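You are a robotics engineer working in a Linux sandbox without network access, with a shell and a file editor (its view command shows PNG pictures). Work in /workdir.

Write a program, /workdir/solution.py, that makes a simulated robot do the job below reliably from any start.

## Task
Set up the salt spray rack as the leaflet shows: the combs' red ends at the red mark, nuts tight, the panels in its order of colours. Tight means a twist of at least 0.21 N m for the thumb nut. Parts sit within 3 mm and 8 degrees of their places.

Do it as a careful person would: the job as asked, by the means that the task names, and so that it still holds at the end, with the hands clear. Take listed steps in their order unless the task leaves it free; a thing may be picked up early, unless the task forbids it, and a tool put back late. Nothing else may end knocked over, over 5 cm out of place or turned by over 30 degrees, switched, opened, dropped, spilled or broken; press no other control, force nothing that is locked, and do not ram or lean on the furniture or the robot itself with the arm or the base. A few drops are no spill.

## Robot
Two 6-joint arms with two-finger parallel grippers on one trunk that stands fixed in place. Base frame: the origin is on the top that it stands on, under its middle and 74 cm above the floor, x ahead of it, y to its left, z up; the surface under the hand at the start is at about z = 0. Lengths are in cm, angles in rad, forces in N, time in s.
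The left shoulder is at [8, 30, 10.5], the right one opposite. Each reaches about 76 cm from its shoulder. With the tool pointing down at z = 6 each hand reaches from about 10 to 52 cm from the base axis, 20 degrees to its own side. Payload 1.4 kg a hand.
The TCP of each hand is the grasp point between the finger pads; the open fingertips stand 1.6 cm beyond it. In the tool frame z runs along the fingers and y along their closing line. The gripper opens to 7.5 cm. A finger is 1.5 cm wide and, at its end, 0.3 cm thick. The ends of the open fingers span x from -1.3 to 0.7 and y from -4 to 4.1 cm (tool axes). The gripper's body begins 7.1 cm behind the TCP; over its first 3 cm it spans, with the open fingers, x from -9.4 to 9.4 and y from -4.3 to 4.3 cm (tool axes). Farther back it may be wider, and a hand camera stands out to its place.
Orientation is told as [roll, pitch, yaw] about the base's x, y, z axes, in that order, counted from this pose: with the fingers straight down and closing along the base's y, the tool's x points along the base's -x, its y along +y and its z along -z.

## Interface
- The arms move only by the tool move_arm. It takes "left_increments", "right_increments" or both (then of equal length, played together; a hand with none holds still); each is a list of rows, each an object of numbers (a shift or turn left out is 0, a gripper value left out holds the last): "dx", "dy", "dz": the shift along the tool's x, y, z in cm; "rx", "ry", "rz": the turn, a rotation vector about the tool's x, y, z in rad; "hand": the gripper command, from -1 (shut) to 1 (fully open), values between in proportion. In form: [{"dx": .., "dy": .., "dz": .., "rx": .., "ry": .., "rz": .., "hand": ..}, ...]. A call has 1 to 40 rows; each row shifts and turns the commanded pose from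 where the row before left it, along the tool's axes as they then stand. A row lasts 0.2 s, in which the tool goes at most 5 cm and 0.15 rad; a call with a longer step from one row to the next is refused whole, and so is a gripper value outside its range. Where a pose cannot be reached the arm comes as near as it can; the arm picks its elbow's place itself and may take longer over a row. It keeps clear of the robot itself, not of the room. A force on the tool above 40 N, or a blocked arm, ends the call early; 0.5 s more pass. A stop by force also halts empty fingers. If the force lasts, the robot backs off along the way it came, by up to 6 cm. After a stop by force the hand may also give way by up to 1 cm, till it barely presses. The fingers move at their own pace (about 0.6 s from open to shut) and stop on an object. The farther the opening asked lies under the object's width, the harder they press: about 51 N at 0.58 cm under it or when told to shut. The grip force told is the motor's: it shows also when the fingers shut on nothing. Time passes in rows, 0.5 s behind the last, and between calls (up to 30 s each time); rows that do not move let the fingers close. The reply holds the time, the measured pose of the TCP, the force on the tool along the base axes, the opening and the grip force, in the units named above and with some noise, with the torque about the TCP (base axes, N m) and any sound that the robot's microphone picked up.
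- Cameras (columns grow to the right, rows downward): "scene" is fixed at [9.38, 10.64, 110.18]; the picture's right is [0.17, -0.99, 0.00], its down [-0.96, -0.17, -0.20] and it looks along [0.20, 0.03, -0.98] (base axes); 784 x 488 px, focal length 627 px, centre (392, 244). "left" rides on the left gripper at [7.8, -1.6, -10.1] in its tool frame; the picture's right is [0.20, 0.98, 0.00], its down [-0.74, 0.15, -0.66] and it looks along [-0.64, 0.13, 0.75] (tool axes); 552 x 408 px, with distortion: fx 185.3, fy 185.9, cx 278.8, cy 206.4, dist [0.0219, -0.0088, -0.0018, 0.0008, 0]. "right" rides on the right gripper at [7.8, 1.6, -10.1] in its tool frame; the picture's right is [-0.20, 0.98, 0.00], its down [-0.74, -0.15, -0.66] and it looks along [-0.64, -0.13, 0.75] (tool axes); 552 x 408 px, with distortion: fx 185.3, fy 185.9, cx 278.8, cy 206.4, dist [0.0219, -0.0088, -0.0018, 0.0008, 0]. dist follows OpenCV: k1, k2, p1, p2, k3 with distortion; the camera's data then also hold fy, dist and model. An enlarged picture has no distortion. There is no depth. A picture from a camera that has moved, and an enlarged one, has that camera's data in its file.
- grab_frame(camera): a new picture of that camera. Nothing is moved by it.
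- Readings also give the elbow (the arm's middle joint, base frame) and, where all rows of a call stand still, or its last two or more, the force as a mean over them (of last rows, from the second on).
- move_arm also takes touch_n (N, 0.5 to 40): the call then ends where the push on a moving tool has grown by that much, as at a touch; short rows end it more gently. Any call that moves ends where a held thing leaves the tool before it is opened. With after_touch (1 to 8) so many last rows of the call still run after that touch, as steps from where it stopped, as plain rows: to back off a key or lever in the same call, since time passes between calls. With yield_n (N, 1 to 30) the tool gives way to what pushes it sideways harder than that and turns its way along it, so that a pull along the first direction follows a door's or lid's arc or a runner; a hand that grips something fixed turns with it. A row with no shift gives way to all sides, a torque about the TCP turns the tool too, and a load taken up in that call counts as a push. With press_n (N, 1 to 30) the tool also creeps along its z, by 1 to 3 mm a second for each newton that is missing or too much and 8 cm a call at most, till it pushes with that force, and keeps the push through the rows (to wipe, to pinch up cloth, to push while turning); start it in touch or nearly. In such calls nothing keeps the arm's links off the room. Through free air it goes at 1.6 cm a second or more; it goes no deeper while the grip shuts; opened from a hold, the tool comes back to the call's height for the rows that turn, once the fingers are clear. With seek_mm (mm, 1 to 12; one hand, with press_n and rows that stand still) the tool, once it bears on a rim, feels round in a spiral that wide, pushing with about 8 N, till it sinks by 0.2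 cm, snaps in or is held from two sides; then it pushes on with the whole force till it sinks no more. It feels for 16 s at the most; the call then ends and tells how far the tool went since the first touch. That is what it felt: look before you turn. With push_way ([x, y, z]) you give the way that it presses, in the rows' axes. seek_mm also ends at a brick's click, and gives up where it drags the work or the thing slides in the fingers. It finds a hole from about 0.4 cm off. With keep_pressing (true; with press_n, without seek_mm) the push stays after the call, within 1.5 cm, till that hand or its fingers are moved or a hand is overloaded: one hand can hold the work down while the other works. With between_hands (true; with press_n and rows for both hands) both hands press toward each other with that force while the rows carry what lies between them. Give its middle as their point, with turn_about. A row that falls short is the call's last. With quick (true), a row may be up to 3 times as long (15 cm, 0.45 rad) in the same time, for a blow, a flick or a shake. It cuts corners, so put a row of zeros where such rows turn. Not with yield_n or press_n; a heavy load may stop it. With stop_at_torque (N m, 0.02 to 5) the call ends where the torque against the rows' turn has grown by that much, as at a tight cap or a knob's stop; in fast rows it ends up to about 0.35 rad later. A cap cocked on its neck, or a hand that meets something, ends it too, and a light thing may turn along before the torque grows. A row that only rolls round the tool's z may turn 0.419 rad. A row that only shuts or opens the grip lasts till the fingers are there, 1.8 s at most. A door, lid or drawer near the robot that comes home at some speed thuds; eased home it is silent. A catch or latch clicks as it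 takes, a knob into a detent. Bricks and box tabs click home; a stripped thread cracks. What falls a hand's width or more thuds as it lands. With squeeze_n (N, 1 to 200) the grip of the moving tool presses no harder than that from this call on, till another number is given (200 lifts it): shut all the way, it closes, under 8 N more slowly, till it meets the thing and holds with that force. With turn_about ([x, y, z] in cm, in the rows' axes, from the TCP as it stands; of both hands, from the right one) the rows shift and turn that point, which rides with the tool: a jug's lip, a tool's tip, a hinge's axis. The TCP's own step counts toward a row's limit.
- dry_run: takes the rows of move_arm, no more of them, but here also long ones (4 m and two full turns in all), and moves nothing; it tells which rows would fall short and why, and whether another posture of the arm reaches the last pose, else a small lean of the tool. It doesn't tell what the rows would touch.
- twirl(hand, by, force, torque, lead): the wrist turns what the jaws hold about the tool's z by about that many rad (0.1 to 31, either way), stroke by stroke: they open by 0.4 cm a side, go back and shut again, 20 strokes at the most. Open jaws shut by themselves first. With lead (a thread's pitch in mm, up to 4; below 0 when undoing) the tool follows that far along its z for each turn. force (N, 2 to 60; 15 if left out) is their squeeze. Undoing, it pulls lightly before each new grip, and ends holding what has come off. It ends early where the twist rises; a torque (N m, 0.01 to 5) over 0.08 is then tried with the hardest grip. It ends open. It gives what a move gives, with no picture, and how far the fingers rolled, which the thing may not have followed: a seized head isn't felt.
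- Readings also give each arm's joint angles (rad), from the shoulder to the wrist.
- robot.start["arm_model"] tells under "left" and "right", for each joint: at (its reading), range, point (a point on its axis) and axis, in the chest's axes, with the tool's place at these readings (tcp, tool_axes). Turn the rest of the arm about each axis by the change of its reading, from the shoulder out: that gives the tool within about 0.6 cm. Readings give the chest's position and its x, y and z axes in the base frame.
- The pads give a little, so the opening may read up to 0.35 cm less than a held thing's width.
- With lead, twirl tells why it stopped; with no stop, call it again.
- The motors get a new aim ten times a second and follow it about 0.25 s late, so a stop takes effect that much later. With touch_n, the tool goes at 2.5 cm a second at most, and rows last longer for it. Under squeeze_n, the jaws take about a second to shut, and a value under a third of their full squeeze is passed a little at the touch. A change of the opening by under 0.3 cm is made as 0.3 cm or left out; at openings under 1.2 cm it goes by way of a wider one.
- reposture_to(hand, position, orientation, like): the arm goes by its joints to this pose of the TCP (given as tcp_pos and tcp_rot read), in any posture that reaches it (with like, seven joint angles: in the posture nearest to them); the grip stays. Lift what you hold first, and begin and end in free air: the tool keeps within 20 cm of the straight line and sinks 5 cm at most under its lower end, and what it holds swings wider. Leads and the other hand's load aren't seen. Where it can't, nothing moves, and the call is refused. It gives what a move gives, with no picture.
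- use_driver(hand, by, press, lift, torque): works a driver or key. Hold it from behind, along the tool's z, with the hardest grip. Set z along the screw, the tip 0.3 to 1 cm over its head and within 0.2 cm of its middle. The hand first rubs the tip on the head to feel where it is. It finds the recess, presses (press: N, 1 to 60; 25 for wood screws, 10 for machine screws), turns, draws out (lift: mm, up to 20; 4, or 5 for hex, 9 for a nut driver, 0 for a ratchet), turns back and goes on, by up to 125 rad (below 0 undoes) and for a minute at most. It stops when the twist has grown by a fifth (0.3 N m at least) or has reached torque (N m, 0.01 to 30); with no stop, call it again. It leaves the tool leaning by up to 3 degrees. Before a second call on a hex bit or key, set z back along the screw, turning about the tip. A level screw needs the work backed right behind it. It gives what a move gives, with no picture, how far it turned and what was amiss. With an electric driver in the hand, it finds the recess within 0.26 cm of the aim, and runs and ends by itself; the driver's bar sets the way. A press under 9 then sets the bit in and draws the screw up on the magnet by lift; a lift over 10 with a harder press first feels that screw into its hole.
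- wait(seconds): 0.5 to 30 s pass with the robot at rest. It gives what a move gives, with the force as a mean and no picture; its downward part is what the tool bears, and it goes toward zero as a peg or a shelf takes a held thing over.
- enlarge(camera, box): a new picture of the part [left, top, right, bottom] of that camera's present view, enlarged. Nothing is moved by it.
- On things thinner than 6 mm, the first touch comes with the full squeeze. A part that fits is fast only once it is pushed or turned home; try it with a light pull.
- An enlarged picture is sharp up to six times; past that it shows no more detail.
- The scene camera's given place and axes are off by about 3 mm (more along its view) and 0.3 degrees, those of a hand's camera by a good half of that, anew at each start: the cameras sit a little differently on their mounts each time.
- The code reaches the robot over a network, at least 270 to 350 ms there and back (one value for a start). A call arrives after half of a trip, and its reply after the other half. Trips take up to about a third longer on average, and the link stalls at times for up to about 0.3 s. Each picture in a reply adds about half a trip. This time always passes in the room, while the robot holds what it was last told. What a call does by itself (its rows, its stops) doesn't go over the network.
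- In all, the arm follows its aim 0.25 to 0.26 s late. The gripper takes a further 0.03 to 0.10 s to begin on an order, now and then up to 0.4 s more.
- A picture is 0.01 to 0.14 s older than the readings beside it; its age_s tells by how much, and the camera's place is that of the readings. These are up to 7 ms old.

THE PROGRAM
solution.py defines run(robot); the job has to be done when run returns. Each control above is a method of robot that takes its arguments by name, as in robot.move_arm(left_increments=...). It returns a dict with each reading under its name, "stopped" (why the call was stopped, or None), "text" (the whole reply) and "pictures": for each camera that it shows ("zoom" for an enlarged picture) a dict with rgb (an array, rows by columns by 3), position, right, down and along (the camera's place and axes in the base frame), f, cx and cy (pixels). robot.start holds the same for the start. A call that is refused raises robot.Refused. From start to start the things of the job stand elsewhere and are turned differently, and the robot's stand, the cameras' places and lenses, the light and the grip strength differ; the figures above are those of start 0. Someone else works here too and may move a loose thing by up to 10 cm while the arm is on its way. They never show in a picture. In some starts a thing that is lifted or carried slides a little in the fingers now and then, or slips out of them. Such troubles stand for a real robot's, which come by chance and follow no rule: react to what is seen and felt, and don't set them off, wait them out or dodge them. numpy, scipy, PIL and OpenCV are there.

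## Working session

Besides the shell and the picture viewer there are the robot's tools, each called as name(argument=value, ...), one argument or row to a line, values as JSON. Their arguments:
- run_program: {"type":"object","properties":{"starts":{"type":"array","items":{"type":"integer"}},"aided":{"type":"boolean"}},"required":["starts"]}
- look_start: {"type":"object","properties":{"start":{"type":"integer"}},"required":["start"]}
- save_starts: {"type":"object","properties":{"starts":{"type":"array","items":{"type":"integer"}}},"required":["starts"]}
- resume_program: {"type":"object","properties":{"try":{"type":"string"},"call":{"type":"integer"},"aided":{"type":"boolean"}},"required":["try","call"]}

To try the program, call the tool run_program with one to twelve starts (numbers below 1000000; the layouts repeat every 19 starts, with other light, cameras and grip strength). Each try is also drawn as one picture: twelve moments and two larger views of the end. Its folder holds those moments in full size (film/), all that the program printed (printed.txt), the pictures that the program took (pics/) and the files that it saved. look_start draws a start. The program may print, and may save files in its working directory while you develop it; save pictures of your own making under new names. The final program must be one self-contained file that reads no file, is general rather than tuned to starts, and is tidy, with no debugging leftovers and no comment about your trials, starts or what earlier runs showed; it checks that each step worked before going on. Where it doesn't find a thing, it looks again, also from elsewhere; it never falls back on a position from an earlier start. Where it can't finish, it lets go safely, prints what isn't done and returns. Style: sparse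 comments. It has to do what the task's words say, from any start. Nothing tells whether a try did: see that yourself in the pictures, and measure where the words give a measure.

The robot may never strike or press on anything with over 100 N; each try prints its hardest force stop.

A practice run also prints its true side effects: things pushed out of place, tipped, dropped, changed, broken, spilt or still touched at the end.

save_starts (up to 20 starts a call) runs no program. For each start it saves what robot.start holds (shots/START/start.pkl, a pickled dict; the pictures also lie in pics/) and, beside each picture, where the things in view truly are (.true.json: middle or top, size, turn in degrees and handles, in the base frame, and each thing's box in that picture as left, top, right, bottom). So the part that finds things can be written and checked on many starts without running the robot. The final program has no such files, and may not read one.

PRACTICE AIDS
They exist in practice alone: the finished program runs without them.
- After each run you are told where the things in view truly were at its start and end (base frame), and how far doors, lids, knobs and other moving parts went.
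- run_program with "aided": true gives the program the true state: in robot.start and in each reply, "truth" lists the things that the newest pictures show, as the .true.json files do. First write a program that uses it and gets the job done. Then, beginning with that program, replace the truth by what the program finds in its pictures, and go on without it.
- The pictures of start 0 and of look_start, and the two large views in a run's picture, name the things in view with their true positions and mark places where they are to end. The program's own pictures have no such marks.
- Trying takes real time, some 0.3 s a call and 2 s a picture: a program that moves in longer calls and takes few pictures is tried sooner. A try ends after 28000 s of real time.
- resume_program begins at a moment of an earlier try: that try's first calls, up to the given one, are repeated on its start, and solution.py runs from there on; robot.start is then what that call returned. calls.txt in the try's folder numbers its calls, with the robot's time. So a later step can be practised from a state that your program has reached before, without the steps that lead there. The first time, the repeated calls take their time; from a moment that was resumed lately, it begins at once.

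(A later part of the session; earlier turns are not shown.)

```bash
cd /workdir; cat src/p4_world.py
```

```text
# ---------------------------------------------------------------- what is known

class Thing:
    """Something with an uncertain pose, kept relative to the table, an arm or another thing."""

    def __init__(self, shape, slot, parent=None, local=None):
        self.shape, self.slot, self.parent, self.local = shape, slot, parent, local
        self.colour, self.misses, self.sightings, self.last = None, 0, 0, None
        self.cast, self.tints = np.zeros(2), np.zeros((6, 4))

    def __str__(self):
        return f"{self.colour} panel" if self.colour else self.shape.name

    @property
    def pose(self):
        if isinstance(self.parent, Arm):
            return self.parent.true_tool() @ self.local
        return self.parent.pose @ self.local if self.parent else self.local

    @property
    def known(self):
        return self.local is not None and (not isinstance(self.parent, Thing) or self.parent.known)


class World:
    """A Kalman filter over the arms' reading errors, the cameras' places and the things' poses."""
    PLAY = np.array([0.22, 0.2, 0.2, 0.25, 0.25, 0.25]) * DEG
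    IN_SLOT = spread([0.03, 0.1, 0.02], [0.2, 2, 0.5])

    def __init__(self, robot):
        self.robot = robot
        self.arms = [Arm(robot, "left"), Arm(robot, "right")]
        slots = (np.arange(6) + 6 * i for i in itertools.count())
        for arm in self.arms:
            arm.slot = np.concatenate([next(slots) for _ in range(4)])
        shapes = (LEAFLET, BASE, BLOCK, FUNNEL, CYLINDER, COMB, NUT, BAR, STAND, PANEL)
        self.things = [Thing(s, next(slots)) for s in shapes for _ in range(s.count)]
        self.leaflet, self.base, self.block = self.things[:3]
        self.cameras = {name: Thing(None, next(slots)) for name in ("scene", "left", "right")}
        self.P = np.zeros((next(slots)[0],) * 2)
        self.table = [-30.0, 42.0]
        self.surveyed = self.passing = False
        self.cells = grid(np.arange(0, 60, 4.0), np.arange(-88, 90, 4.0), [1.0])
        self.interest = np.ones(len(self.cells))
        for panel, x in zip(self.all(PANEL), BLOCK_SLOTS):
            self.put(panel, self.block, shift(x, 0, 0.6), self.IN_SLOT)
        for name, arm in (("scene", None), ("left", self.arms[0]), ("right", self.arms[1])):
            camera = self.cameras[name]
            camera.name, camera.lens = name, Lens(robot.start["pictures"][name])
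            if arm:
                camera.mount = inv(arm.tool(arm.q)) @ camera.lens.given
                self.put(camera, arm, camera.mount, spread(0.18, 0.2))
                offsets, sags = np.array([0.7, 0.7, 0.9, 3, 3, 3]) * DEG, np.array([0, 0.6, 0.6, 0.6, 0.6, 0]) * DEG
                self.P[arm.slot, arm.slot] = np.r_[offsets, sags, self.PLAY, [1.5] * 3, [0.35 * DEG] * 3] ** 2
                self.update(self.locate(arm)[1][:3], np.zeros(3), 0.5 ** 2 * np.eye(3))
                arm.camera = camera
            else:
                self.put(camera, None, camera.lens.given, spread([0.3, 0.3, 0.7], 0.3))

    def all(self, shape):
        return [t for t in self.things if t.shape is shape]

    def known(self):
        return [t for t in self.things if t.known]

    def children(self, parent):
        return [t for t in self.things if t.parent is parent and t.local is not None]

    def other(self, arm):
        return self.arms[arm is self.arms[0]]

    def put(self, thing, parent, local, C):
        thing.parent, thing.local, thing.misses = parent, local, 0
        self.P[thing.slot] = self.P[:, thing.slot] = 0
        self.loosen(thing, C)

    def loosen(self, thing, C):
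        self.P[np.ix_(thing.slot, thing.slot)] += C

    def locate(self, node):
        """A pose, and how it depends on the filter's state."""
        H = np.zeros((6, len(self.P)))
        if node is None:
            return np.eye(4), H
        if isinstance(node, Arm):
            T, J = node.true_tool(), node.jacobian(node.true_angles(node.q))
            H[:, node.slot] = np.hstack([J, J * node.loads(node.q), J, adjoint(inv(T) @ shift(*node.root))])
            return T, H
        T, H = self.locate(node.parent)
        H = adjoint(inv(node.local)) @ H
        H[:, node.slot] += np.eye(6)
        return T @ node.local, H

    def relative(self, thing, to):
        (A, Ha), (B, Hb) = self.locate(to), self.locate(thing)
        M = inv(A) @ B
        return M, Hb - adjoint(inv(M)) @ Ha

    def attach(self, thing, parent):
        self.age()
        thing.local, H = self.relative(thing, parent)
        thing.parent = parent
        self.P[thing.slot] = H @ self.P
        self.P[:, thing.slot] = self.P @ H.T

    def age(self):
        """Play in the joints is forgotten as they move."""
        for arm in self.arms:
            keep, slot = np.exp(-arm.travel / 0.8), arm.slot[12:18]
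            arm.errors[12:18] *= keep
            self.P[slot] *= keep[:, None]
            self.P[:, slot] *= keep
            self.P[slot, slot] += (1 - keep ** 2) * self.PLAY ** 2 + np.minimum(0.4 * arm.travel, 0.1 * DEG) ** 2
            arm.travel[:] = 0

    def surprise(self, H, z, R):
        return z @ np.linalg.solve(H @ self.P @ H.T + R, z)

    def update(self, H, z, R):
        K = np.linalg.solve(H @ self.P @ H.T + R, H @ self.P).T
        self.P = self.P - K @ H @ self.P
        self.P = (self.P + self.P.T) / 2
        change = K @ z
        for arm in self.arms:
            arm.errors = arm.errors + change[arm.slot]
        for thing in self.things + list(self.cameras.values()):
            if thing.local is not None:
                thing.local = thing.local @ twist(change[thing.slot])

    def snapshot(self):
        nodes = self.things + list(self.cameras.values())
        return self.P.copy(), [a.errors.copy() for a in self.arms], [(t, t.parent, t.local) for t in nodes]

    def restore(self, snapshot):
        self.P = snapshot[0].copy()
        for arm, errors in zip(self.arms, snapshot[1]):
            arm.errors = errors.copy()
        for thing, parent, local in snapshot[2]:
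            thing.parent, thing.local = parent, local

    @staticmethod
    def on_table(shape, pose, shifts, yaw):
        """The spread of something that can only slide and turn on the table."""
        A = adjoint(inv(pose) @ shift(*pose[:3, 3]))
        C = A @ spread([shifts, shifts, shape.lift], [0.1, 0.1, yaw]) @ A.T
        if shape.round:
            C[5], C[:, 5], C[5, 5] = 0, 0, 1e-6
        return C

    def slack(self, thing):
        """How far a thing may be from where it was left without being sought anew."""
        if thing.parent is None:
            return self.on_table(thing.shape, thing.pose, 0.25, 40 / norm(np.ptp(np.vstack(thing.shape.corners), axis=0)) ** 1.2)
        if isinstance(thing.parent, Arm):
            A = adjoint(inv(thing.local) @ shift(z=0.8))
            return A @ spread([0.2, 0.05, 0.2], [1, 3, 1]) @ A.T
        return spread(0.06, 0.6)

    def balls(self, arm, q):
        B = arm_balls(arm.side, arm.width)
        F = arm.true_frames(q)[B[:, 4].astype(int)]
        return np.c_[apply(F, B[:, None, :3])[:, 0], B[:, 3:]]

    def cover(self, camera, but=(), pose=None):
        back = inv(camera.pose if pose is None else pose)
        shapes = [(t.shape, back @ t.pose, 0.08) for t in self.known() if t not in but]
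        balls = [np.c_[np.linspace((0, 0, 3), (-24, 0, 60), 16), np.full(16, 4.5)]]
        for arm in self.arms:
            balls.append(np.c_[np.linspace(arm.root - 7 * UP, arm.root + 2 * UP, 3), np.full(3, 5.0)])
            B = self.balls(arm, arm.q)
            if camera.parent is arm:
                tool = inv(camera.local)
                shapes += [(FINGER, tool @ k @ shift(y=arm.width / 2), 0.18) for k in (np.eye(4), MIRROR)]
                shapes.append((PALM, tool, 0.3))
                B = B[B[:, 4] < 2] if pose is None else B[:0]
            balls.append(B[:, :4] + [0, 0, 0, 0.3])
        balls = np.vstack(balls)
        return Cover(shapes, np.c_[apply(back, balls[:, :3]), balls[:, 3]])

    # ------------------------------------------------------------ looking

    def shoot(self, camera, around=None):
        """A picture, enlarged around some points if they are given."""
        if around is None:
            data = self.robot.grab_frame(camera=camera.name)["pictures"][camera.name]
        else:
            wide = camera.lens
            U = np.clip(wide.pixels(apply(inv(camera.pose), around)), 0, wide.size)
            size = wide.size * np.clip((np.ptp(U, axis=0) / wide.size).max(), 0.22, 1)
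            corner = np.clip((U.min(0) + U.max(0) - size) / 2, 0, wide.size - size)
            frame = np.r_[corner, corner + size].astype(int).tolist()
            data = self.robot.enlarge(camera=camera.name, box=frame)["pictures"]["zoom"]
        picture = Picture(data, camera)
        if camera.parent:
            camera.parent.note(camera.parent.q, picture.given @ inv(camera.mount))
        self.age()
        return picture

    def observe(self, picture, thing, leeway=1.0):
        """Refines a thing's pose. True if it is there, False if it is not, None if the picture cannot tell."""
        M, H = self.relative(thing, picture.eye)
        if not picture.may_show(apply(M, thing.shape.spots[:, :3])):
            return None
        C, slack = 2 * H @ self.P @ H.T + spread(0.03, 0.1), leeway ** 2 * self.slack(thing)
        cover = self.cover(picture.eye, [thing])
        fit = Fit(picture, thing.shape, M, C, cover)
        if fit.points >= 25 and fit.quality < 0.8:
            scales = (0, 4) if picture.focal[0] > 400 else (0,)
            wider = max((Fit(picture, thing.shape, M, C + slack, cover, coarse) for coarse in scales),
                        key=lambda f: f.quality * (f.points >= 0.7 * fit.points))
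            if wider.points >= 0.7 * fit.points and wider.quality > max(fit.quality + 0.12, 0.62):
                fit = wider
                self.loosen(thing, slack)
        if fit.points < 25:
            return None
        if fit.quality < 0.5:
            return False if fit.points > 0.4 * fit.contour.whole and fit.contrast < 0.35 else None
        A = adjoint(shift(*fit.contour.X.mean(0)))
        R = fit.noise + A @ spread(0.012 + 0.001 * np.median(fit.contour.Y[:, 2]), 0.1) @ A.T
        if self.surprise(H, fit.shifted, R) > 22:
            if fit.quality < 0.62:
                return None
            self.loosen(thing, 0.1 * slack)
            R = R * max(1, self.surprise(H, fit.shifted, R) / 16)
        self.update(H, fit.shifted, R)
        thing.misses, thing.sightings = 0, thing.sightings + 1
        for patch, total in zip(thing.shape.patches, thing.tints):
            total += picture.tint(apply(fit.M, patch), cover)
        return True

    def bearings(self, picture):
        """Roughly fixes a hand camera's pose by everything known in its picture."""
        camera, H = self.locate(picture.eye)
        C = H @ self.P @ H.T
        if np.trace(C[3:, 3:]) < (1.0 * DEG) ** 2:
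            return
        parts = [(t, Contour(picture, t.shape, inv(camera) @ t.pose, self.cover(picture.eye, [t]))) for t in self.known()]
        parts = [(c.Y, c.U, c.N, c.colour) for _, c in parts if len(c.X)]
        if parts:
            Y, U, N, colour = map(np.concatenate, zip(*parts))
            J = pixel_jacobian(picture, np.eye(4), Y)
            d = align(picture, U, N, colour, J, 1.5 * C + spread(0.2, 0.2))
            J = (J * N[..., None]).sum(1)[colour > 0]
            self.update(H, -d, inv(J.T @ J / max(len(J), 50) + 0.01 * inv(C)) + spread(0.3, 0.3))

    def review(self, picture, things=None):
        """Observes known things; those that are not where they were are sought nearby, or forgotten."""
        before = self.snapshot()
        self.bearings(picture)
        seen = {t: self.observe(picture, t) for t in (self.things if things is None else things) if t.known}
        missed = [t for t, there in seen.items() if there is False and t.parent is None]
        if len(missed) > max(2, list(seen.values()).count(True)):
            self.restore(before)
            return {}
        for thing in missed:
            pose, misses = thing.local, thing.misses
            thing.last, thing.local = pose, None
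            if not self.search(picture, thing, within=14):
                thing.local, thing.misses = pose, misses
                self.doubt(thing)
        return seen

    def doubt(self, thing):
        thing.misses += 1
        if thing.misses > 1:
            self.forget(thing)

    def forget(self, thing):
        thing.last, thing.parent, thing.local = thing.pose, None, None
        self.interest += 0.05 + 8 * np.exp(-(norm(self.cells[:, :2] - thing.last[:2, 3], axis=1) / 10) ** 2)

    def over_table(self, X):
        return (X[:, 0] > -9) & (X[:, 0] < 64) & (X[:, 1] > self.table[0] - 2) & (X[:, 1] < self.table[1] + 2)

    def measure_table(self, picture):
        X = grid(np.arange(0, 50, 2.0), np.arange(-110, 110, 2.0), [0])
        Y = apply(inv(picture.eye.pose), X)
        U = picture.pixels(Y)
        bare = (Y[:, 2] > 0.6 * norm(Y, axis=1)) & picture.shows(U) & (picture.sample(picture.maps, SOLID, U) < 0.3)
        ys = X[:110, 1][bare.reshape(-1, 110).sum(0) > 5]
        self.table = [min([self.table[0], *ys]), max([self.table[1], *ys])]

    def overlaps(self, shape, pose):
        X = apply(pose, shape.spots[shape.spots[:, 4] > 0, :3])
        for t in self.known():
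            Y = apply(inv(t.pose), X)
            if any(np.mean((Y @ S[:, :3].T + S[:, 3]).max(1) < 0.15) > 0.2 for S in t.shape.solids):
                return True
        return False

    def search(self, picture, thing, within=None):
        """Seeks a thing whose place is not known, anywhere or within a distance of its last place."""
        def allowed(X):
            return self.over_table(X) & (within is None or norm(X[:, :2] - thing.last[:2, 3], axis=1) < within + extent)

        panels = self.children(thing) if thing is self.block else []
        slots = [BLOCK_SLOTS[self.all(PANEL).index(p)] for p in panels]
        shape = make_block(slots) if panels else thing.shape
        body, extent = shape.spots[shape.spots[:, 4] > 0, :3], norm(shape.spots[:, :2], axis=1).max()
        camera, H = self.locate(picture.eye)
        cover, fits = self.cover(picture.eye), []
        for usual, rest in zip([True] + [False] * 3, shape.rests):
            found = [c for c in candidates(picture, camera, shape, rest, cover, allowed) if allowed(apply(c[1], body)).all()]
            for score, pose in found[:4 if usual else 3]:
                A = adjoint(inv(pose) @ camera) @ H
                C = self.on_table(shape, pose, 0.7, 1.5 * shape.pitch / DEG) + A @ self.P @ A.T + spread(0.03, 0.1)
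                fit = Fit(picture, shape, inv(camera) @ pose, C, cover)
                quality, contrast = (0.42, 0.15) if panels else (0.62 if usual and within is None else 0.72, 0.3)
                if (fit.points > 30 and fit.quality > quality and fit.contrast > contrast
                        and fit.points > 0.45 * fit.contour.whole and not self.overlaps(shape, camera @ fit.M)):
                    fits.append((fit.quality + 0.3 * fit.contrast + 0.2 * score + 0.1 * usual, pose, fit))
        for _, pose, fit in sorted(fits, key=lambda f: -f[0])[:2]:
            before = self.snapshot()
            self.put(thing, None, pose, self.on_table(shape, pose, 3.0, 20))
            self.update(self.relative(thing, picture.eye)[1], fit.shifted, 2 * fit.noise + spread(0.1, 0.3))
            if len(panels) == len(BLOCK_SLOTS) and thing.last is not None and thing.last[:2, 0] @ pose[:2, 0] < 0:
                self.put(thing, None, thing.local @ rz(np.pi), self.on_table(shape, thing.local @ rz(np.pi), 0.3, 1))
            for panel, x in zip(panels, slots):
                self.put(panel, thing, shift(x, 0, 0.6), self.IN_SLOT)
                panel.tints[:] = 0
            seen = [self.observe(picture, panel) for panel in panels]
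            if seen.count(True) >= min(len(panels), 4) and False not in seen:
                thing.sightings = 1
                return True
            self.restore(before)
        return False

    def search_all(self, picture):
        failed = set()
        for thing in self.things:
            if thing.local is None and thing.shape not in failed and not self.search(picture, thing):
                failed.add(thing.shape)
        Y = apply(inv(picture.eye.pose), self.cells)
        clear = (Y[:, 2] > 2) & picture.shows(picture.pixels(Y), 20)
        clear[clear] = ~self.cover(picture.eye).hides(Y[clear])
        self.interest[clear] *= 1 - 0.8 * ramp(picture.focal[0] / norm(Y[clear], axis=1), 2, 8)
```

```bash
cd /workdir; cat src/p5_plan.py src/p6_grips.py
```

```text
# ---------------------------------------------------------------- keeping clear

FIXTURES = Shape("fixtures")
FIXTURES.solid(lathe([(5.6, 0), (5.6, 9)], n=12))
FIXTURES.solid(np.vstack([circle(4.2, 9, n=8), circle(5.5, 60, (-22, 0), 8)]))
FIXTURES.solid(lathe([(3, 54), (3, 70)], n=8))
FIXTURES.solid(box(61, 100, -150, 150, 0, 14))
FIXTURES.solid(box(75, 100, -150, 150, 0, 100))
for _y in (-30, 30):
    FIXTURES.solid(box(2.3, 9.7, _y - 10.2, _y + 10.2, 0, 0.8))
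UNSEEN = Shape("unseen")
UNSEEN.solid(box(-10, 80, -150, 150, 0, 12))
UNSEEN.solid(box(52, 80, -150, 150, 0, 30))


def between(X, r, Y, R):
    """The least distance between two sets of balls."""
    X, Y = X.astype(np.float32), Y.astype(np.float32)
    squares = (X * X).sum(-1)[..., None] - 2 * X @ np.swapaxes(Y, -1, -2) + (Y * Y).sum(-1)[..., None, :]
    return (np.sqrt(np.maximum(squares, 0)) - (R + r[:, None]).astype(np.float32)).min((-1, -2))


class Room:
    """Clearance of an arm and its load, with the other arm where it is or at the partner's joint angles."""

    def __init__(self, world, arm, without=None, partner=None):
        self.arm, self.wall = arm, world.table[1] + 8
        self.balls = arm_balls(arm.side, 0.0)
        if arm.held and arm.held is not without:
            B = arm.held.shape.balls
            self.balls = np.vstack([self.balls, np.c_[apply(arm.held.local, B[:, :3]), B[:, 3], np.full(len(B), 6)]])
        index = np.arange(len(self.balls))
        self.solids = []
        self.finger = np.select([index < len(FINGER.balls), index < 2 * len(FINGER.balls)], [1, -1], 0)
        self.add(FIXTURES, np.eye(4))
        if not world.surveyed:
            self.add(UNSEEN, np.eye(4), self.balls[:, 4] < 2)
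        for thing in world.known():
            if thing is not without and thing is not arm.held:
                self.add(thing.shape, thing.pose)
        other = world.other(arm)
        column = np.c_[np.linspace(other.root - 7 * UP, other.root + 2 * UP, 3), np.full(3, 5.5)]
        B = world.balls(other, other.q if partner is None else partner)
        B[:, 3] += 2.0 * ((B[:, 4] < 6) | (not world.passing))
        self.other = np.vstack([B[:, :4], column])

    def add(self, shape, pose, exempt=np.False_):
        for S, V in zip(shape.solids, shape.corners):
            V = apply(pose, V)
            self.solids.append((S @ inv(pose), V.min(0), V.max(0), exempt))

    def points(self, Q, opening=None):
        F = self.arm.true_frames(np.atleast_2d(Q))
        X = np.empty((len(F), len(self.balls), 3))
        for link in np.unique(self.balls[:, 4]):
            on = self.balls[:, 4] == link
            X[:, on] = apply(F[:, int(link)], self.balls[on, :3])
        half = np.reshape(self.arm.width if opening is None else opening, (-1, 1)) / 2
        return X + self.finger[:, None] * (half * F[:, 6, :3, 1])[:, None], F

    def gaps(self, X, r, cap):
        """The distance of each set of balls from the things in the room."""
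        gap = np.minimum(self.wall - X[..., 1] - r, cap)
        low, high = X.min(0) - r[:, None] - cap, X.max(0) + r[:, None] + cap
        for planes, lo, hi, exempt in self.solids:
            near = np.flatnonzero(((high > lo) & (low < hi)).all(1) & ~exempt)
            if len(near):
                Y = X[:, near]
                outside = np.maximum(lo - Y, Y - hi).max(2)
                i, j = np.nonzero(outside - r[near] < cap)
                d = np.maximum((Y[i, j] @ planes[:, :3].T + planes[:, 3]).max(1), outside[i, j]) - r[near[j]]
                gap[i, near[j]] = np.minimum(gap[i, near[j]], d)
        return gap.min(1)

    def clearance(self, Q, cap=4.0, opening=None):
        X, F = self.points(Q, opening)
        r, hand = self.balls[:, 3], self.balls[:, 4] == 6
        height = X[..., 2] - r
        height += np.abs(self.finger) * np.interp(height, (0.05, 0.2, 1.2), (0, 0.7, 0))
        gap = np.minimum(height.min(1), self.gaps(X, r, cap))
        read = self.arm.frames(np.atleast_2d(Q))  # the robot keeps clear of itself by its readings
        Y = apply(read[:, 6] @ inv(F[:, 6]), X[:, hand])
        for a, b, radius in ((self.arm.root * [1, 1, 0], self.arm.root, 5.4), (read[:, 1, None, :3, 3], read[:, 2, None, :3, 3], 3.9)):
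            t = np.clip(((Y - a) * (b - a)).sum(-1) / ((b - a) ** 2).sum(-1), 0, 1)
            gap = np.minimum(gap, (norm(Y - a - t[..., None] * (b - a), axis=-1) - radius - r[hand]).min(1))
        C, R = self.other[:, :3], self.other[:, 3]
        reach = r[:, None, None] + R[:, None] + cap
        close = ((X.max(0)[:, None] + reach > C) & (X.min(0)[:, None] - reach < C)).all(2)
        mine, theirs = close.any(1), close.any(0)
        if mine.any():
            gap = np.minimum(gap, between(X[:, mine], r[mine], C[theirs], R[theirs]))
        return gap

    def route(self, start, goal):
        """Joint waypoints that keep clear, the more so the farther they are from both ends."""
        ends = np.array([start, goal])
        tight, tips = self.clearance(ends), self.arm.true_tool(ends)

        def spare(Q):
            away = norm(self.arm.true_tool(Q)[:, None, :3, 3] - tips[:, :3, 3], axis=2)
            wanted = np.minimum((np.minimum(tight, 0.8 * tight) - 0.05 + 0.2 * away).min(1), 2.2)
            return np.where(self.arm.bars(Q), -1, self.clearance(Q, 2.5) - wanted)

        for count in (60, 200, 600):
            t = np.clip(RNG.uniform(-0.4, 1.4, (count, 1)), 0, 1)
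            lift = RNG.uniform(0, 1, (count, 1)) ** 2 * [0, -0.55, -0.35, 0, 0, 0]
            noise = RNG.normal(size=(count, 6)) * RNG.choice([0.03, 0.1, 0.3], (count, 1))
            drawn = start + t * (goal - start) + lift + noise
            end = RNG.integers(2, size=count)
            raised, room = self.arm.reach(shift(*(RNG.normal(size=(3, count)) * 2 + RNG.uniform(2, 14, count) * UP[:, None]))
                                          @ tips[end] @ ry(RNG.normal(size=count) * 0.3))
            nodes = np.clip(np.vstack([drawn, raised[room > 0]]), LOW, HIGH)
            nodes = np.vstack([ends, nodes[spare(nodes) > 0]])
            X = self.points(nodes)[0]
            lowness = ramp((X[..., 2] - self.balls[:, 3]).min(1), 13, 4)
            length = norm((nodes[:, None] - nodes) * LEVERS, axis=2)
            cost = length * (1 + lowness + lowness[:, None]) + 4
            checked = np.zeros(cost.shape, bool)
            for _ in range(count * 2):
                total, before = dijkstra(cost, indices=0, return_predecessors=True)
                if total[1] > 1e5:
                    break
                chain = [1]
                while chain[0] != 0:
                    chain.insert(0, before[chain[0]])
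                for i, j in zip(chain, chain[1:]):
                    if not checked[i, j]:
                        checked[i, j] = checked[j, i] = True
                        if spare(np.linspace(nodes[i], nodes[j], int(length[i, j] / 1.2) + 3)[1:-1]).min() < 0:
                            cost[i, j] = cost[j, i] = 1e6
                            break
                else:
                    return nodes[chain]
        raise Trouble(f"no clear way for the {self.arm.name} arm")

    def paced(self, corners):
        """Rows along a route, shorter where there is little room."""
        rows = []
        for a, b in zip(corners, corners[1:]):
            length = norm((b - a) * LEVERS)
            s = np.linspace(0, length, int(length / 0.7) + 3)
            Q = np.linspace(a, b, len(s))
            pace = np.minimum(0.5 + self.clearance(Q), 1.5 + 0.6 * np.minimum(s, length - s))
            time = np.r_[0, np.cumsum(np.diff(s) / np.maximum(pace[1:], 0.6))]
            marks = np.linspace(0, time[-1], int(time[-1]) + 2)[1:]
            rows += list(a + np.interp(marks, time, s / max(length, 1e-9))[:, None] * (b - a))
        return rows



# ---------------------------------------------------------------- grips

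class Handling:
    """How a part is held and set in: its grips (tool poses in its frame), and how deep and exact its seat is."""

    def __init__(self, shape, squeeze, depth, tolerance, relays):
        self.shape, self.squeeze, self.depth = shape, squeeze, depth
        self.tolerance = np.array(tolerance) * np.repeat([1, DEG], 3)
        self.relays = np.array([shape.rests[i] for i in relays])
        self.twins = rz(np.arange(0, 360, 15) * DEG) if shape.round else np.array(shape.twins)
        self.rows = []

    def add(self, frame, width, pitches, beyond, cost=0.0, per_pitch=0.3, final=180, skews=(0,)):
        """Grips that close along the frame's y, with its origin so far beyond the TCP.

        Those pitched by more than final cannot set the part in; skewed fingers turn it as they shut."""
        hand = arm_balls(0, min(width + 1.0, OPEN))
        hand = hand[hand[:, 4] == 6]
        for pitch, flip in itertools.product(pitches, (0,) if self.shape.round else (0, np.pi)):
            G = ry(pitch * DEG) @ rz(flip) @ DOWN @ shift(z=-beyond)
            X = apply(frame @ G, hand[:, :3])
            if min(((X @ S[:, :3].T + S[:, 3]).max(1) - hand[:, 3]).min() for S in self.shape.solids) > 0.1:
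                self.rows += [(frame @ G, frame @ rz(skew * DEG) @ G, width, width + abs(skew) / 25,
                               cost + per_pitch * abs(pitch) / 30 + abs(skew) / 7, 0 if abs(pitch) <= final else np.inf)
                              for skew in skews]
        self.grips, self.approaches, self.widths, self.spans, self.costs, self.final = map(np.array, zip(*self.rows))


def make_handling():
    comb = Handling(COMB, 200, 0.5, (0.07, 0.05, 0.12, 1.5, 0.4, 0.15), [0])
    for x in (-9, -6, -3, -1.5, 0, 1.5, 3, 6, 9):
        comb.add(shift(x, 0, 2.05), 1.2, range(-40, 41, 10), 0.7, 0.04 * x * x, 0.5, final=180 if abs(x) < 7 else -1)
    for x, k in itertools.product((-7, -3, 3, 7), (-1, 1)):
        comb.add(shift(x, 0, 1.6) @ rx(k * np.pi / 2), 3.2, range(-30, 31, 15), 1.35, 2 + 0.04 * x * x, final=-1)
    bar = Handling(BAR, 200, 2.5, (0.07, 0.07, 0.15, 1.2, 1.2, 1.5), [0])
    for y, (beyond, cost) in itertools.product((-2.6, -1.5, -0.75, 0, 0.75, 1.5, 2.6), ((1.37, 0), (1.6, 0.6))):
        bar.add(shift(y=y) @ rz(np.pi / 2), 2.0, range(-40, 41, 10), beyond, cost + 0.3 * abs(y), 0.5,
                skews=(0,) if cost or abs(y) == 0.75 else (-25, 0, 25))
    for y in (-2, 0, 2):
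        bar.add(shift(y=y) @ ry(np.pi / 2) @ rz(np.pi / 2), 1.0, range(-45, 46, 15), 1.2, 2, final=-1)
    nut = Handling(NUT, 200, 0.8, (0.05, 0.05, 0.12, 1.0, 1.0, 4), [0, 1, 2])
    nut.add(shift(z=1.1), 2.8, range(-180, 180, 15), 1.1, 0, 0.5, final=0)
    nut.add(shift(z=0.8) @ rx(np.pi / 2), 1.6, (0,), 1.0, 2, final=-1)
    cylinder = Handling(CYLINDER, 25, 0.55, (0.06, 0.06, 0.12, 1.0, 1.0, 4), [0])
    for z, cost in ((8.4, 0), (7, 0.2), (5.5, 0.5), (3, 1)):
        cylinder.add(shift(z=z), 2.9, range(-130, 131, 10), 0.3, cost, 0.2)
    funnel = Handling(FUNNEL, 15, 4.4, (0.2, 0.2, 0.25, 1.2, 1.2, 4), [2])
    funnel.add(shift(z=7.4), 5.8, range(-180, 180, 5), 0.5, 0, 0.2)
    funnel.add(shift(z=1.8), 0.8, [k * p for k in (-1, 1) for p in range(80, 181, 20)], 0.9, 1, 0, final=-1)
    panel = Handling(PANEL, 200, 2.55, (0.06, 0.1, 0.15, 0.8, 1.0, 0.7), [])
    for y, z, cost in ((0, 8.7, 0), (1.1, 8.7, 0.1), (2.2, 8.7, 0.3), (2.8, 7.8, 1), (2.2, 7, 0.6), (2.2, 5, 1), (2.2, 2.5, 2)):
        for k in (-1, 1) if y else (1,):
            pitches = [p for p in range(-176, 180, 8) if np.sin(p * DEG) * -k * y / 3.5 + np.cos(p * DEG) * (z - 5) / 5 > 0.3]
            panel.add(shift(0, k * y, z) @ rz(np.pi / 2), 0.2, pitches, 0.7, cost, 0.2)
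    panel.add(shift(z=9), 7.0, range(-50, 51, 10), 0.7, 14, 0.2)
    return {h.shape: h for h in (comb, bar, nut, cylinder, funnel, panel)}


HANDLING = make_handling()
BACK, LET_GO = 3.5, 0.6
Place = namedtuple("Place", "parent pose depth")
Way = namedtuple("Way", "cost arm family twin opening")


class Slot:
    """A panel's place, in line with the slots of both combs as these sit in their grooves."""

    def __init__(self, world, x):
        self.parent, self.depth, self.combs, self.x = world.base, HANDLING[PANEL].depth, world.all(COMB), x

    @property
    def pose(self):
        a, b = (np.clip(c.local[0, 3], -0.15, 0.15) for c in sorted(self.combs, key=lambda c: -c.local[1, 3]))
        return shift(self.x + (a + b) / 2, STUD_Y, PLATE + 0.8) @ rz((b - a) / (GROOVES[0] - GROOVES[1])) @ ry(LEAN)


def frame_of(place):
    return place.parent.pose @ place.pose if place.parent else place.pose


def lift_for(place):
    return (place.depth + 1.2) * frame_of(place)[:3, 2] if place.parent else 3 * UP


def lift_of(thing):
    """The shift that takes a thing clear of where it lies."""
    if isinstance(thing.parent, Thing):
        return (HANDLING[thing.shape].depth + 1.2) * thing.pose[:3, 2] * np.sign(thing.pose[2, 2])
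    return 3 * UP


def strain(arm, T, lift):
    """Joint angles at, behind and above tool poses, and a cost for nearness to limits and for a low camera."""
    q, room = arm.reach(np.stack([T, T @ shift(z=-BACK), shift(*lift) @ T]))
    room, height = room.min(0), T[..., 2, :3] @ arm.camera.local[:3, 3]
    return q, np.where(room > 0.03, 1.2 * ramp(room, 0.3, 0.03) + 1.5 * ramp(height, 8, 0), np.inf)


def first(items):
    return items[0]


class Planner:
    """Finds the next move that brings a part toward its place: directly, by way of a rest or from hand to hand.

    A plan is its cost, the first grip and what is then to be done with the part."""

    def __init__(self, world, thing, chance):
        self.world, self.thing, self.chance = world, thing, chance
        self.handling = HANDLING[thing.shape]
        self.grips = self.handling.grips.copy()
        self.holder = thing.parent if isinstance(thing.parent, Arm) else None
        if self.holder:
            self.grips[self.holder.family] = inv(thing.local)
        self.rooms = {arm: Room(world, arm, without=thing, partner=REST) for arm in world.arms}

    def ways(self, arm, pose, grips, spans, costs, lift, gaps, limit):
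        """For each grip the cheapest way to use it on the part at a pose; costs only rank the grips."""
        families = np.flatnonzero(np.isfinite(costs))
        q, cost = strain(arm, (pose @ self.handling.twins)[:, None] @ grips[families], lift)
        rank = (cost + costs[families] - 0.4 * RNG.gumbel(size=cost.shape)).ravel()
        j, i = np.unravel_index(np.argsort(rank)[:min(limit, np.isfinite(rank).sum())], cost.shape)
        found = {}
        for gap, extra in gaps if len(i) else ():
            opening = np.minimum(spans[families[i]] + gap, OPEN)
            clear = np.min([self.rooms[arm].clearance(Q[j, i], 1.5, opening) for Q in q], 0)
            total = cost[j, i] + extra + 2 * ramp(clear, 1.0, 0.1) + self.chance * RNG.uniform(size=len(i))
            for k in np.flatnonzero(clear > 0.08):
                way = Way(total[k], arm, families[i[k]], j[k], opening[k])
                found[way.family] = min(way, found.get(way.family, way), key=first)
        return found

    def taking(self, arm, pose, costs, lift, limit):
        return self.ways(arm, pose, self.handling.approaches, self.handling.spans, costs, lift, ((2.0, 0), (1.1, 0.8)), limit)

    def leaving(self, arm, pose, costs, lift, limit):
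        return self.ways(arm, pose, self.grips, self.handling.widths, costs, lift, ((LET_GO, 0),), limit)

    def costs(self, ways):
        costs = self.handling.costs + np.inf
        costs[list(ways)] = [w.cost + self.handling.costs[w.family] for w in ways.values()]
        return costs

    def starts(self, arm, costs, limit):
        if self.holder:
            return {arm.family: Way(0.0, arm, arm.family, 0, 0)} if arm is self.holder else {}
        return self.taking(arm, self.thing.pose, costs, lift_of(self.thing), limit)

    def plan(self, place):
        arms, h = self.world.arms, self.handling
        target, lift, options = frame_of(place), lift_for(place), [(np.inf, None, None)]
        for limit in (200, 500, 1500):
            ends = {arm: self.leaving(arm, target, h.costs + h.final, lift, limit) for arm in arms}
            if self.holder:
                only = np.where(np.arange(len(h.costs)) == self.holder.family, h.final, np.inf)
                ends[self.holder].update(self.leaving(self.holder, target, only, lift, limit))
            for arm in arms:
                options += [(start.cost + ends[arm][f].cost + h.costs[f], start, (place, h.twins[ends[arm][f].twin]))
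                            for f, start in self.starts(arm, self.costs(ends[arm]), limit // 2).items() if f in ends[arm]]
            if min(options, key=first)[0] > 6:
                starts = {arm: self.starts(arm, h.costs, limit) for arm in arms}
                options += self.relays(starts, ends, limit // 6)
                if min(options, key=first)[0] > 14 and self.thing.shape is not NUT:
                    for giver, taker in (arms, arms[::-1]):
                        options += self.handovers(starts[giver], ends[taker], 30 * limit)
            if len(options) > 1:
                return min(options, key=first)
        return None

    def aside(self, point):
        """A plan to put the part down well away from a point."""
        starts = {arm: self.starts(arm, self.handling.costs, 400) for arm in self.world.arms}
        options = [(cost + extra + 8 * ramp(norm(frame_of(place)[:2, 3] - point[:2]), 18, 5), start, (place, rest @ twin))
                   for extra, place, rest in self.stopovers([starts], point)
                   for cost, start, twin in self.settings(starts, place, rest, 60)]
        return min(options, key=first, default=None)

    def draw(self, ways, size):
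        costs = self.costs(ways)
        odds = np.exp(-0.7 * (costs - costs.min()))
        families = RNG.choice(len(costs), size, p=odds / odds.sum())
        return families, costs[families], RNG.integers(len(self.handling.twins), size=size)

    def holders(self):
        """Slots and sockets in which the part can wait, with what that costs."""
        world, shape = self.world, self.thing.shape
        places = []
        if shape is PANEL:
            places = [(4, Slot(world, x)) for x in SLOTS]
            places += [(8, Place(world.block, shift(x, 0, 0.6), 2.0)) for x in BLOCK_SLOTS]
        if shape is FUNNEL:
            places = [(3, Place(world.all(STAND)[0], shift(x, 0, 1.0), 3.8)) for x in (-4.5, 4.5)]
        taken = [t.pose[:3, 3] for t in world.all(shape) if t.known and not isinstance(t.parent, Arm)]
        return [(cost, place, np.eye(4)) for cost, place in places
                if place.parent.known and all(norm(frame_of(place)[:3, 3] - p) > 2 for p in taken)]

    def stopovers(self, sides, avoid=None):
        """Places to put the part down that promise to suit the grips of all these sides."""
        h, balls, count = self.handling, self.thing.shape.balls, 700
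        if not len(h.relays):
            return self.holders()
        y = np.clip(RNG.normal(size=count) * RNG.choice([10, 35], count), self.world.table[0] + 12, self.world.table[1] - 12)
        spots = shift(RNG.uniform(8, 50, count), y) @ rz(RNG.uniform(0, 2 * np.pi, count))
        rests = h.relays[RNG.integers(len(h.relays), size=count)]
        X = apply(spots @ rests, balls[:, :3])
        gap = self.rooms[self.world.arms[0]].gaps(X, balls[:, 3], 3.0)
        free = (gap > 1.5) & (X[..., 0].min(1) > 0) & (np.abs(X[..., 1]).max(1) < 75)
        for point, distance in [(arm.root, 9) for arm in self.world.arms] + [(avoid, 12)] * (avoid is not None):
            free &= norm(X[..., :2] - point[:2], axis=2).min(1) > distance
        spots, rests, crowding = spots[free], rests[free], ramp(gap[free], 3, 1.5)
        guess = crowding
        for side in sides:
            least = np.full(len(spots), np.inf)
            for arm, ways in side.items():
                if ways and len(spots):
                    families, costs, twins = self.draw(ways, (len(spots), 20))
                    T = (spots @ rests)[:, None] @ h.twins[twins] @ self.grips[families]
                    least = np.minimum(least, (strain(arm, T, 3 * UP)[1] + costs).min(1))
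            guess = guess + least
        return self.holders() + [(3 + crowding[k], Place(None, spots[k], 0.0), rests[k])
                                 for k in np.argsort(guess)[:min(8, np.isfinite(guess).sum())]]

    def settings(self, starts, place, rest, limit):
        h = self.handling
        for arm, ways in starts.items():
            costs = self.costs(ways) + (h.final if place.parent else 0)
            for family, way in self.leaving(arm, frame_of(place) @ rest, costs, lift_for(place), limit).items():
                yield way.cost + costs[family], ways[family], h.twins[way.twin]

    def relays(self, starts, ends, limit):
        for extra, place, rest in self.stopovers([starts, ends]):
            down = min(self.settings(starts, place, rest, limit), key=first, default=None)
            up = [way.cost + self.costs(ways)[family] for arm, ways in ends.items() if down and ways for family, way
                  in self.taking(arm, frame_of(place) @ rest, self.costs(ways), lift_for(place), limit).items()]
            if up:
                yield extra + down[0] + min(up), down[1], (place, rest @ down[2])

    def handovers(self, starts, ends, count):
        if not starts or not ends:
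            return
        giver, taker, h = next(iter(starts.values())).arm, next(iter(ends.values())).arm, self.handling
        (a, cost_a, _), (b, cost_b, twins) = self.draw(starts, count), self.draw(ends, count)
        Q = RNG.uniform([0.4, -0.6, -0.8, -1.6, -1.0, -1.7], [1.4, 0.7, 1.0, -0.25, 1.0, 1.7], (count, 6))
        A = giver.true_tool(Q * [-giver.side, 1, 1, 1, 1, 1])
        B = A @ inv(self.grips[a]) @ h.twins[twins] @ h.approaches[b]
        (qa, strain_a), (qb, strain_b) = strain(giver, A, 0 * UP), strain(taker, B, 0 * UP)
        cost = cost_a + cost_b + 0.5 * (strain_a + strain_b) + ramp(A[:, 2, 3], 20, 40)
        k = RNG.permutation(np.flatnonzero(np.isfinite(cost) & (A[:, 2, 3] > 14) & (h.spans == h.widths)[b]))[:count // 12]
        if not len(k):
            return
        opening = np.minimum(h.widths[b[k]] + 2.0, OPEN)
        give, take, clear = self.rooms[giver], self.rooms[taker], np.full(len(k), 2.0)
        for i, j in ((0, 0), (0, 1), (1, 0)):
            n = np.flatnonzero(clear > 0.5)
            X, Y = give.points(qa[i, k[n]], h.widths[a[k[n]]] + 1.2)[0], take.points(qb[j, k[n]], opening[n])[0]
            clear[n] = np.minimum.reduce([clear[n], between(X, give.balls[:, 3], Y, take.balls[:, 3]),
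                                          X[..., 2].min(1) - 6, Y[..., 2].min(1) - 6]) if len(n) else 0
        total = 8 + cost[k] + 3 * ramp(clear, 2, 0.5)
        for n in [n for n in np.argsort(total) if clear[n] > 0.5][:8]:
            i, carried = k[n], apply(A[k[n]] @ inv(self.grips[a[k[n]]]), h.shape.balls[:, :3])
            alone = [Room(self.world, arm, self.thing, partner=REST * [0, 3, 1, 1, 1, 1]).clearance(q[:2, i], 2.0).min()
                     for arm, q in ((giver, qa), (taker, qb))]
            if min(*alone, give.gaps(carried[None], h.shape.balls[:, 3], 2.0)[0]) > 1.5:
                yield total[n], starts[a[i]], (A[i], Way(0.0, taker, b[i], twins[i], opening[n]))


def next_move(world, parts, place, fixed, chance):
    """A thing and a plan for it: the handiest of some equal parts, or else a loose thing that is in the way."""
    held = [arm.held for arm in world.arms if arm.held]
    if held and held[0] not in parts:
        return held[0], Planner(world, held[0], chance).aside(held[0].last[:3, 3])
    parts = held or [t for t in parts if t.known]
    plans = [(thing, plan) for thing in parts if (plan := Planner(world, thing, chance).plan(place))]
    if plans:
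        return min(plans, key=lambda p: p[1][0])
    if held:
        return held[0], Planner(world, held[0], chance).aside(held[0].last[:3, 3])
    points = np.array([t.pose[:3, 3] for t in parts] + [frame_of(place)[:3, 3]])
    loose = [(norm(points - t.pose[:3, 3], axis=1).min(), t) for t in world.known()
             if t.shape in HANDLING and t.parent is None and t not in parts + fixed]
    for distance, other in sorted(loose, key=first)[:3]:
        pose, other.local = other.local, None
        helps = distance < 18 and any(Planner(world, thing, chance).plan(place) for thing in parts)
        other.local = pose
        if helps and (plan := Planner(world, other, chance).aside(pose[:3, 3])):
            return other, plan
    return parts[0], Planner(world, parts[0], chance).aside(parts[0].pose[:3, 3])
```

```bash
cd /workdir; cat dev/harness.py dev/e11.py dev/lg.sh dev/e22.py; cat dev/dr3.py | head -60; sed -n 1,400p src/p2_shapes.py | grep -n "arm_balls" -A28 | head -70
```

```text
# ======== development harness ========
import sys as _sys, time as _time, traceback as _tb, functools as _ft, os as _os, pickle as _pickle
_sys.path.insert(0, '/workdir/dev')
import pk as _pk
np.set_printoptions(precision=2, suppress=True, linewidth=200)
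_LOG = open('log.txt', 'a', buffering=1); _os.makedirs('st', exist_ok=True)
class _Proxy:
    def __init__(s, robot, n=0): s._r, s.n, s.t, s.start, s.Refused, s.job, s.truth, s.last = robot, n, robot.start.get('t', 0), robot.start, robot.Refused, None, None, None
    def __getattr__(s, name):
        f = getattr(s._r, name)
        def call(**k):
            if name in ('grab_frame', 'enlarge') and s.job is not None and DUMP_LOOKS:
                w = s.job.world; P = w.P; w.P = P.astype(np.float32); _pk.dump(s.job, f'st/look{s.n+1}.pkl', globals(), s); w.P = P
            s.n += 1
            try: r = f(**k)
            except s.Refused as e: log('REFUSED', name, e); raise
            s.t = r.get('t', s.t); s.last = r
            if r.get('truth'): s.truth = r['truth']
            if r.get('stopped'): log('STOPPED', name, r['stopped'])
            for line in r['text'].split('\n'):
                if 'sound' in line or 'heard' in line or 'microphone' in line: log('SOUND', line[:200])
            return r
        return call
_R = None; _DEPTH = [0]; DUMP_LOOKS = True
def _s(x):
    if isinstance(x, Thing): return f'{x}{_R.job.world.things.index(x)}' if x.shape else x.name
    if isinstance(x, Arm): return x.name
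    if isinstance(x, Way): return f'way({x.cost:.1f} {x.arm.name} f{x.family} t{x.twin} o{x.opening:.1f})'
    if isinstance(x, (Place, Slot)): return f'place({x.parent} {x.pose[:3,3]})'
    if isinstance(x, Shape): return x.name
    if isinstance(x, dict): return '{' + ' '.join(f'{_s(k)}:{_s(v)}' for k, v in x.items() if v is not None) + '}'
    if isinstance(x, np.ndarray): return str(x) if x.size < 7 else (str(x[:3, 3]) if x.shape == (4, 4) else '.')
    if isinstance(x, (list, tuple)): return '[' + ' '.join(map(_s, x[:6])) + ']'
    if isinstance(x, float): return f'{x:.2f}'
    return '.' if callable(x) or isinstance(x, Picture) else str(x)
def log(*a): print(f'{_R.n:4d} {_R.t:5.0f}s', ' ' * _DEPTH[0], *map(_s, a), file=_LOG)
def trace(cls, names, before=True, after=None, save=False):
    for name in names.split():
        def wrap(f, name=name):
            @_ft.wraps(f)
            def g(self, *a, **k):
                if save: _pk.dump(_R.job, f'st/job{_R.n}.pkl', globals(), _R)
                if before: log(name + ('*' if save else ''), *a)
                _DEPTH[0] += before
                try: r = f(self, *a, **k)
                except Trouble as e: _DEPTH[0] -= before; log(name, 'TROUBLE', e); raise
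                _DEPTH[0] -= before
                if after: after(name, self, a, r)
                return r
            return g
        if hasattr(cls, name): setattr(cls, name, wrap(getattr(cls, name)))
def _off(name, job, a, r):
    arm, thing, place = a[:3]
    if thing.known:
        d = untwist(job.offset(thing, place)); M, H = job.world.relative(thing, place.parent); sd = np.sqrt(np.abs(np.diag(H @ job.world.P @ H.T)))
        log(' =', name, r, d[:3], d[3:] / DEG, 'sd', sd[:3], sd[3:] / DEG)
trace(Job, 'deliver survey colour_order inspect', save=True)
trace(Job, 'pick insert set_down hand_over screw tighten', save=True)
trace(Job, 'grasp check_hold let_go enter push_home draw_out bring leave recover look_at park line_up find_again')
trace(Job, 'watch', False, _off)
trace(Job, 'look', False, lambda n, j, a, r: log('look', a[0], 'zoom' if len(a) > 1 and a[1] is not None else '', r))
trace(Job, 'travel glide', False, lambda n, j, a, r: log(n, a[0], a[0].true_tool(), (a[0].q / DEG).round()))
def _h(n, j, a, r):
    d = untwist(j.offset(a[0], a[1]))
    if _sys._getframe(2).f_code.co_name == 'enter': log(' touch %.2f' % (r - a[1].depth), d[:3], d[3:] / DEG, 'aim', frame_of(a[1])[:3, :3].T @ _sys._getframe(2).f_locals['aim'])
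trace(Job, 'height', False, _h)
trace(Job, 'twist_on', False, lambda n, j, a, r: log('stroke', a[2], r))
trace(Arm, 'settle', False, lambda n, arm, a, r: log(n, r))
trace(Arm, 'shut open', False, lambda n, arm, a, r: log(n, a[0], '->', arm.width))
trace(World, 'search', False, lambda n, w, a, r: r and log('found', a[1], a[1].pose))
trace(Planner, 'plan', False, lambda n, p, a, r: log('plan', p.thing, r))
def begin(robot, state=None):
    global _R
    _R = _Proxy(robot)
    if state:
        _R.n = int(state.split('/')[-1].replace('job', '').replace('look', '').split('.')[0]) - ('/look' in state); _R.job = _pk.load(state, globals(), _R)
        _R.job.world.P = _R.job.world.P.astype(float)
        for o, d in [(_R.job, dict(turning=None)), (_R.job.world, dict(passing=False))] + [(a, dict(synced=True, barred=[], angles=robot.start[a.name + '_joint angles'])) for a in _R.job.arms]:
            for k, v in d.items(): o.__dict__.setdefault(k, v)
    else: _R.job = Job(_R)
    return _R.job
def save(name): _pk.dump(_R.job, name, globals(), _R)
STATE = None; LIMIT = 8
try: exec(open('/workdir/dev/cfg.py').read())
except FileNotFoundError: pass
def run(robot):
    job = begin(robot, STATE)
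    n = [0]; rec = Job.recover
    def recover(self):
        n[0] += 1
        if n[0] > LIMIT: raise SystemExit
        rec(self)
    Job.recover = recover
    try:
        try: job.work()
        except Trouble as e: print('giving up', e, _R.n)
        job.stand_down()
    except SystemExit: print('exit', _R.n)
    print('missing', list(map(str, job.missing())), _R.n)
    save(f'st/job{_R.n}.pkl')
#!/bin/bash
# lg.sh RUN FROM TO [extra-exclude]
awk -v a=$2 -v b=$3 '$1>=a && $1<=b' /workdir/runs/$1/log.txt | grep -v "${4:- glide\| open\| shut\| look \| park}" | sed -E 's/ +/ /g; s/place\([a-z]+ \[[^]]*\]\)//; s/ sd .*//; s/\[ /[/g; s/ \]/]/g' | cut -c1-${W:-150}
def rows_to(arm, Q):
    T = arm.tool(np.vstack([arm.command, Q])); D = [untwist(d) for d in inv(T[:-1]) @ T[1:]]
    return [dict(zip(("dx", "dy", "dz", "rx", "ry", "rz"), map(float, d))) for d in D]
def run(robot):
    job = begin(robot, '/workdir/runs/027_start10/st/job118.pkl' if 0 else None) if 0 else begin(robot); L, R = job.arms
    for a in job.arms: a.resync(); a.follow([a.q + [0, -0.15, -0.1, 0, 0, 0], REST])
    out = []; rng = np.random.default_rng(1)
    while len(out) < 700:
        arm = job.arms[len(out) % 2]
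        q = rng.uniform(LOW, HIGH); kind = rng.integers(3)
        if kind == 0: q[0] = -arm.side * rng.uniform(1.0, 2.3)
        if kind == 1: q[1], q[2] = rng.uniform(-1.2, 0.3), rng.uniform(0, 1.4)
        Q = np.linspace(arm.command, q, 41)[1:]
        if arm.tool(Q)[:, 2, 3].min() < 1: continue
        try: r = robot.dry_run(**{arm.name + '_increments': rows_to(arm, Q)})
        except robot.Refused as e: continue
        out.append((arm.name, Q, r['text'], job.world.other(arm).q))
    _pickle.dump(out, open('dry.pkl', 'wb'))
    for o in out[:6]: print(o[2][:400])
exec(open('dr1.py').read().split('out=[]')[0])
import collections
okmin=collections.defaultdict(lambda:99); rows=[]
def pairs(a,q,oq):
    B=w.balls(a,q); o=w.other(a); C=w.balls(o,oq)
    C=np.vstack([C,np.c_[np.linspace(o.root-7*UP,o.root+2*UP,3),np.full(3,5.5),np.zeros(3)]])
    D=norm(B[:,None,:3]-C[:,:3],axis=2)-B[:,3:4]-C[:,3]
    def kind(B): return np.where((B[:,4]==6)&(B[:,3]<1.25),7,B[:,4]).astype(int)
    kb,kc=kind(B),kind(C)
    return {(i,j):D[np.ix_(kb==i,kc==j)].min() for i in np.unique(kb) for j in np.unique(kc)},B,C,D
for name,Q,text,oq in d:
    a=arms[name]
    m=re.search(r'short: row (\d+).*?\(row \d+: ([^;]*);',text)
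    k=int(m.group(1))-1 if m else 40
    if abs(Q[-1,0])<0.7 : continue
    for q in Q[max(k-12,0):k]:
        for p,v in pairs(a,q,oq)[0].items(): okmin[p]=min(okmin[p],v)
    if m and 'other' in m.group(2):
        P,B,C,D=pairs(a,Q[k],oq); i,j=np.unravel_index(D.argmin(),D.shape)
        print(name,(Q[k]/DEG).round(),[(int(p[0]),int(p[1]),round(float(v),1)) for p,v in sorted(P.items(),key=lambda x:x[1])[:3]],B[i,:4],C[j,:4])
print({(int(k[0]),int(k[1])):round(float(v),1) for k,v in okmin.items() if v<8})
print(re.search('short by.*',[x[2] for x in d if 'short' in x[2]][0]).group(0))
287:def arm_balls(side, opening):
288-    """Rows of x, y, z, radius and the number of the frame that carries the ball."""
289-    finger = np.c_[FINGER.balls + [0, opening / 2, 0, 0], np.full(len(FINGER.balls), 6)]
290-    palm = [line_of_balls(6, (-8.2, y, -7.4), (-0.2, y, -7.4), 4, 1.9) for y in (-3, 0, 3)]
291-    return np.vstack([finger, finger * [1, -1, 1, 1, 1], *palm,
292-                      line_of_balls(6, (-4.4, 0, -10.5), (-4.4, 0, -17), 3, 3.8),
293-                      line_of_balls(6, (0, -0.5 * side, -11.8), (6, -1.4 * side, -11.8), 3, 1.4),
294-                      line_of_balls(6, (8.8, -1.7 * side, -11), (8.8, -1.7 * side, -11), 1, 2.5),
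295-                      line_of_balls(4, (0, 0, 0), (0, 0, 7.4), 3, 4.8),
296-                      line_of_balls(2, (0, 0, 0), (3, 0, 6), 2, 5.0),
297-                      line_of_balls(2, (7, 0, 6), (21, 0, 6), 4, 4.3),
298-                      line_of_balls(1, (0, 0, 6), (0, 0, 22), 5, 4.8)])
299-
```

```bash
cd /workdir/dev; for r in 21 23 28; do echo == $r; grep -n "TROUBLE\|deliver\*" ../runs/034_start$r/log.txt | grep -v "^.*  *\(enter\|grasp\|bring\) TROUBLE" | sed -E 's/ +/ /g; s/place\([a-z]+ \[[^]]*\]\)//' | cut -c1-110 | awk -F: '{print $2}' ; done
```

```text
== 21
 27 43s deliver* [comb7 comb8] 
 75 104s deliver* [comb7] 
 122 166s deliver* [bar11 bar12] 
 157 220s deliver* [bar12] 
 192 268s deliver* [nut9 nut10] 
 381 666s deliver* [nut9] 
 975 1441s deliver* [green panel16] 
1021 1506s deliver* [black panel18] 
1065 1567s deliver* [blue panel15] 
1102 1619s deliver* [gold panel19] 
1148 1683s deliver* [red panel14] 
1190 1742s deliver* [silver panel17] 
1231 1799s deliver* [cylinder5 cylinder6] 
1352 1950s insert TROUBLE the cylinder does not go into its place
1413 2025s deliver* [cylinder6] 
1519 2168s insert TROUBLE the cylinder does not go into its place
1621 2295s insert TROUBLE the cylinder does not go into its place
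1733 2435s insert TROUBLE the cylinder does not go into its place
1783 2504s deliver* [funnel3 funnel4] 
1823 2562s deliver* [funnel3] 
1874 2640s deliver* [blue panel15] 
== 23
 27 44s deliver* [comb7 comb8] 
 74 106s deliver* [comb7] 
 116 160s deliver* [bar11 bar12] 
 154 215s deliver* [bar12] 
 197 276s deliver* [nut9 nut10] 
 559 839s deliver* [nut10] 
 988 1456s deliver* [green panel16] 
1035 1522s deliver* [black panel18] 
1072 1573s deliver* [blue panel15] 
1178 1726s deliver* [gold panel19] 
1221 1786s deliver* [red panel14] 
1262 1847s deliver* [silver panel17] 
1303 1905s deliver* [cylinder5 cylinder6] 
1364 1987s deliver* [cylinder5] 
1522 2204s insert TROUBLE the cylinder does not go into its place
1646 2368s insert TROUBLE the cylinder does not go into its place
1672 2399s deliver* [funnel3 funnel4] 
1713 2458s deliver* [funnel4] 
1811 2584s insert TROUBLE the funnel does not go down in its place
1857 2642s insert TROUBLE the funnel does not go down in its place
1921 2718s insert TROUBLE the funnel does not go down in its place
== 28
 27 40s deliver* [comb7 comb8] 
 69 93s deliver* [comb8] 
 113 152s deliver* [bar11 bar12] 
 147 201s deliver* [bar11] 
 184 256s deliver* [nut9 nut10] 
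 460 752s deliver* [nut9] 
1093 1525s deliver* [green panel16] 
1139 1590s deliver* [black panel18] 
1184 1651s deliver* [blue panel15] 
1224 1706s deliver* [gold panel19] 
1266 1762s deliver* [red panel14] 
1318 1838s deliver* [silver panel17] 
1364 1901s deliver* [cylinder5 cylinder6] 
1513 2098s insert TROUBLE the cylinder does not go into its place
1539 2133s deliver* [cylinder5] 
1582 2195s deliver* [funnel3 funnel4] 
1624 2258s deliver* [funnel3] 
```

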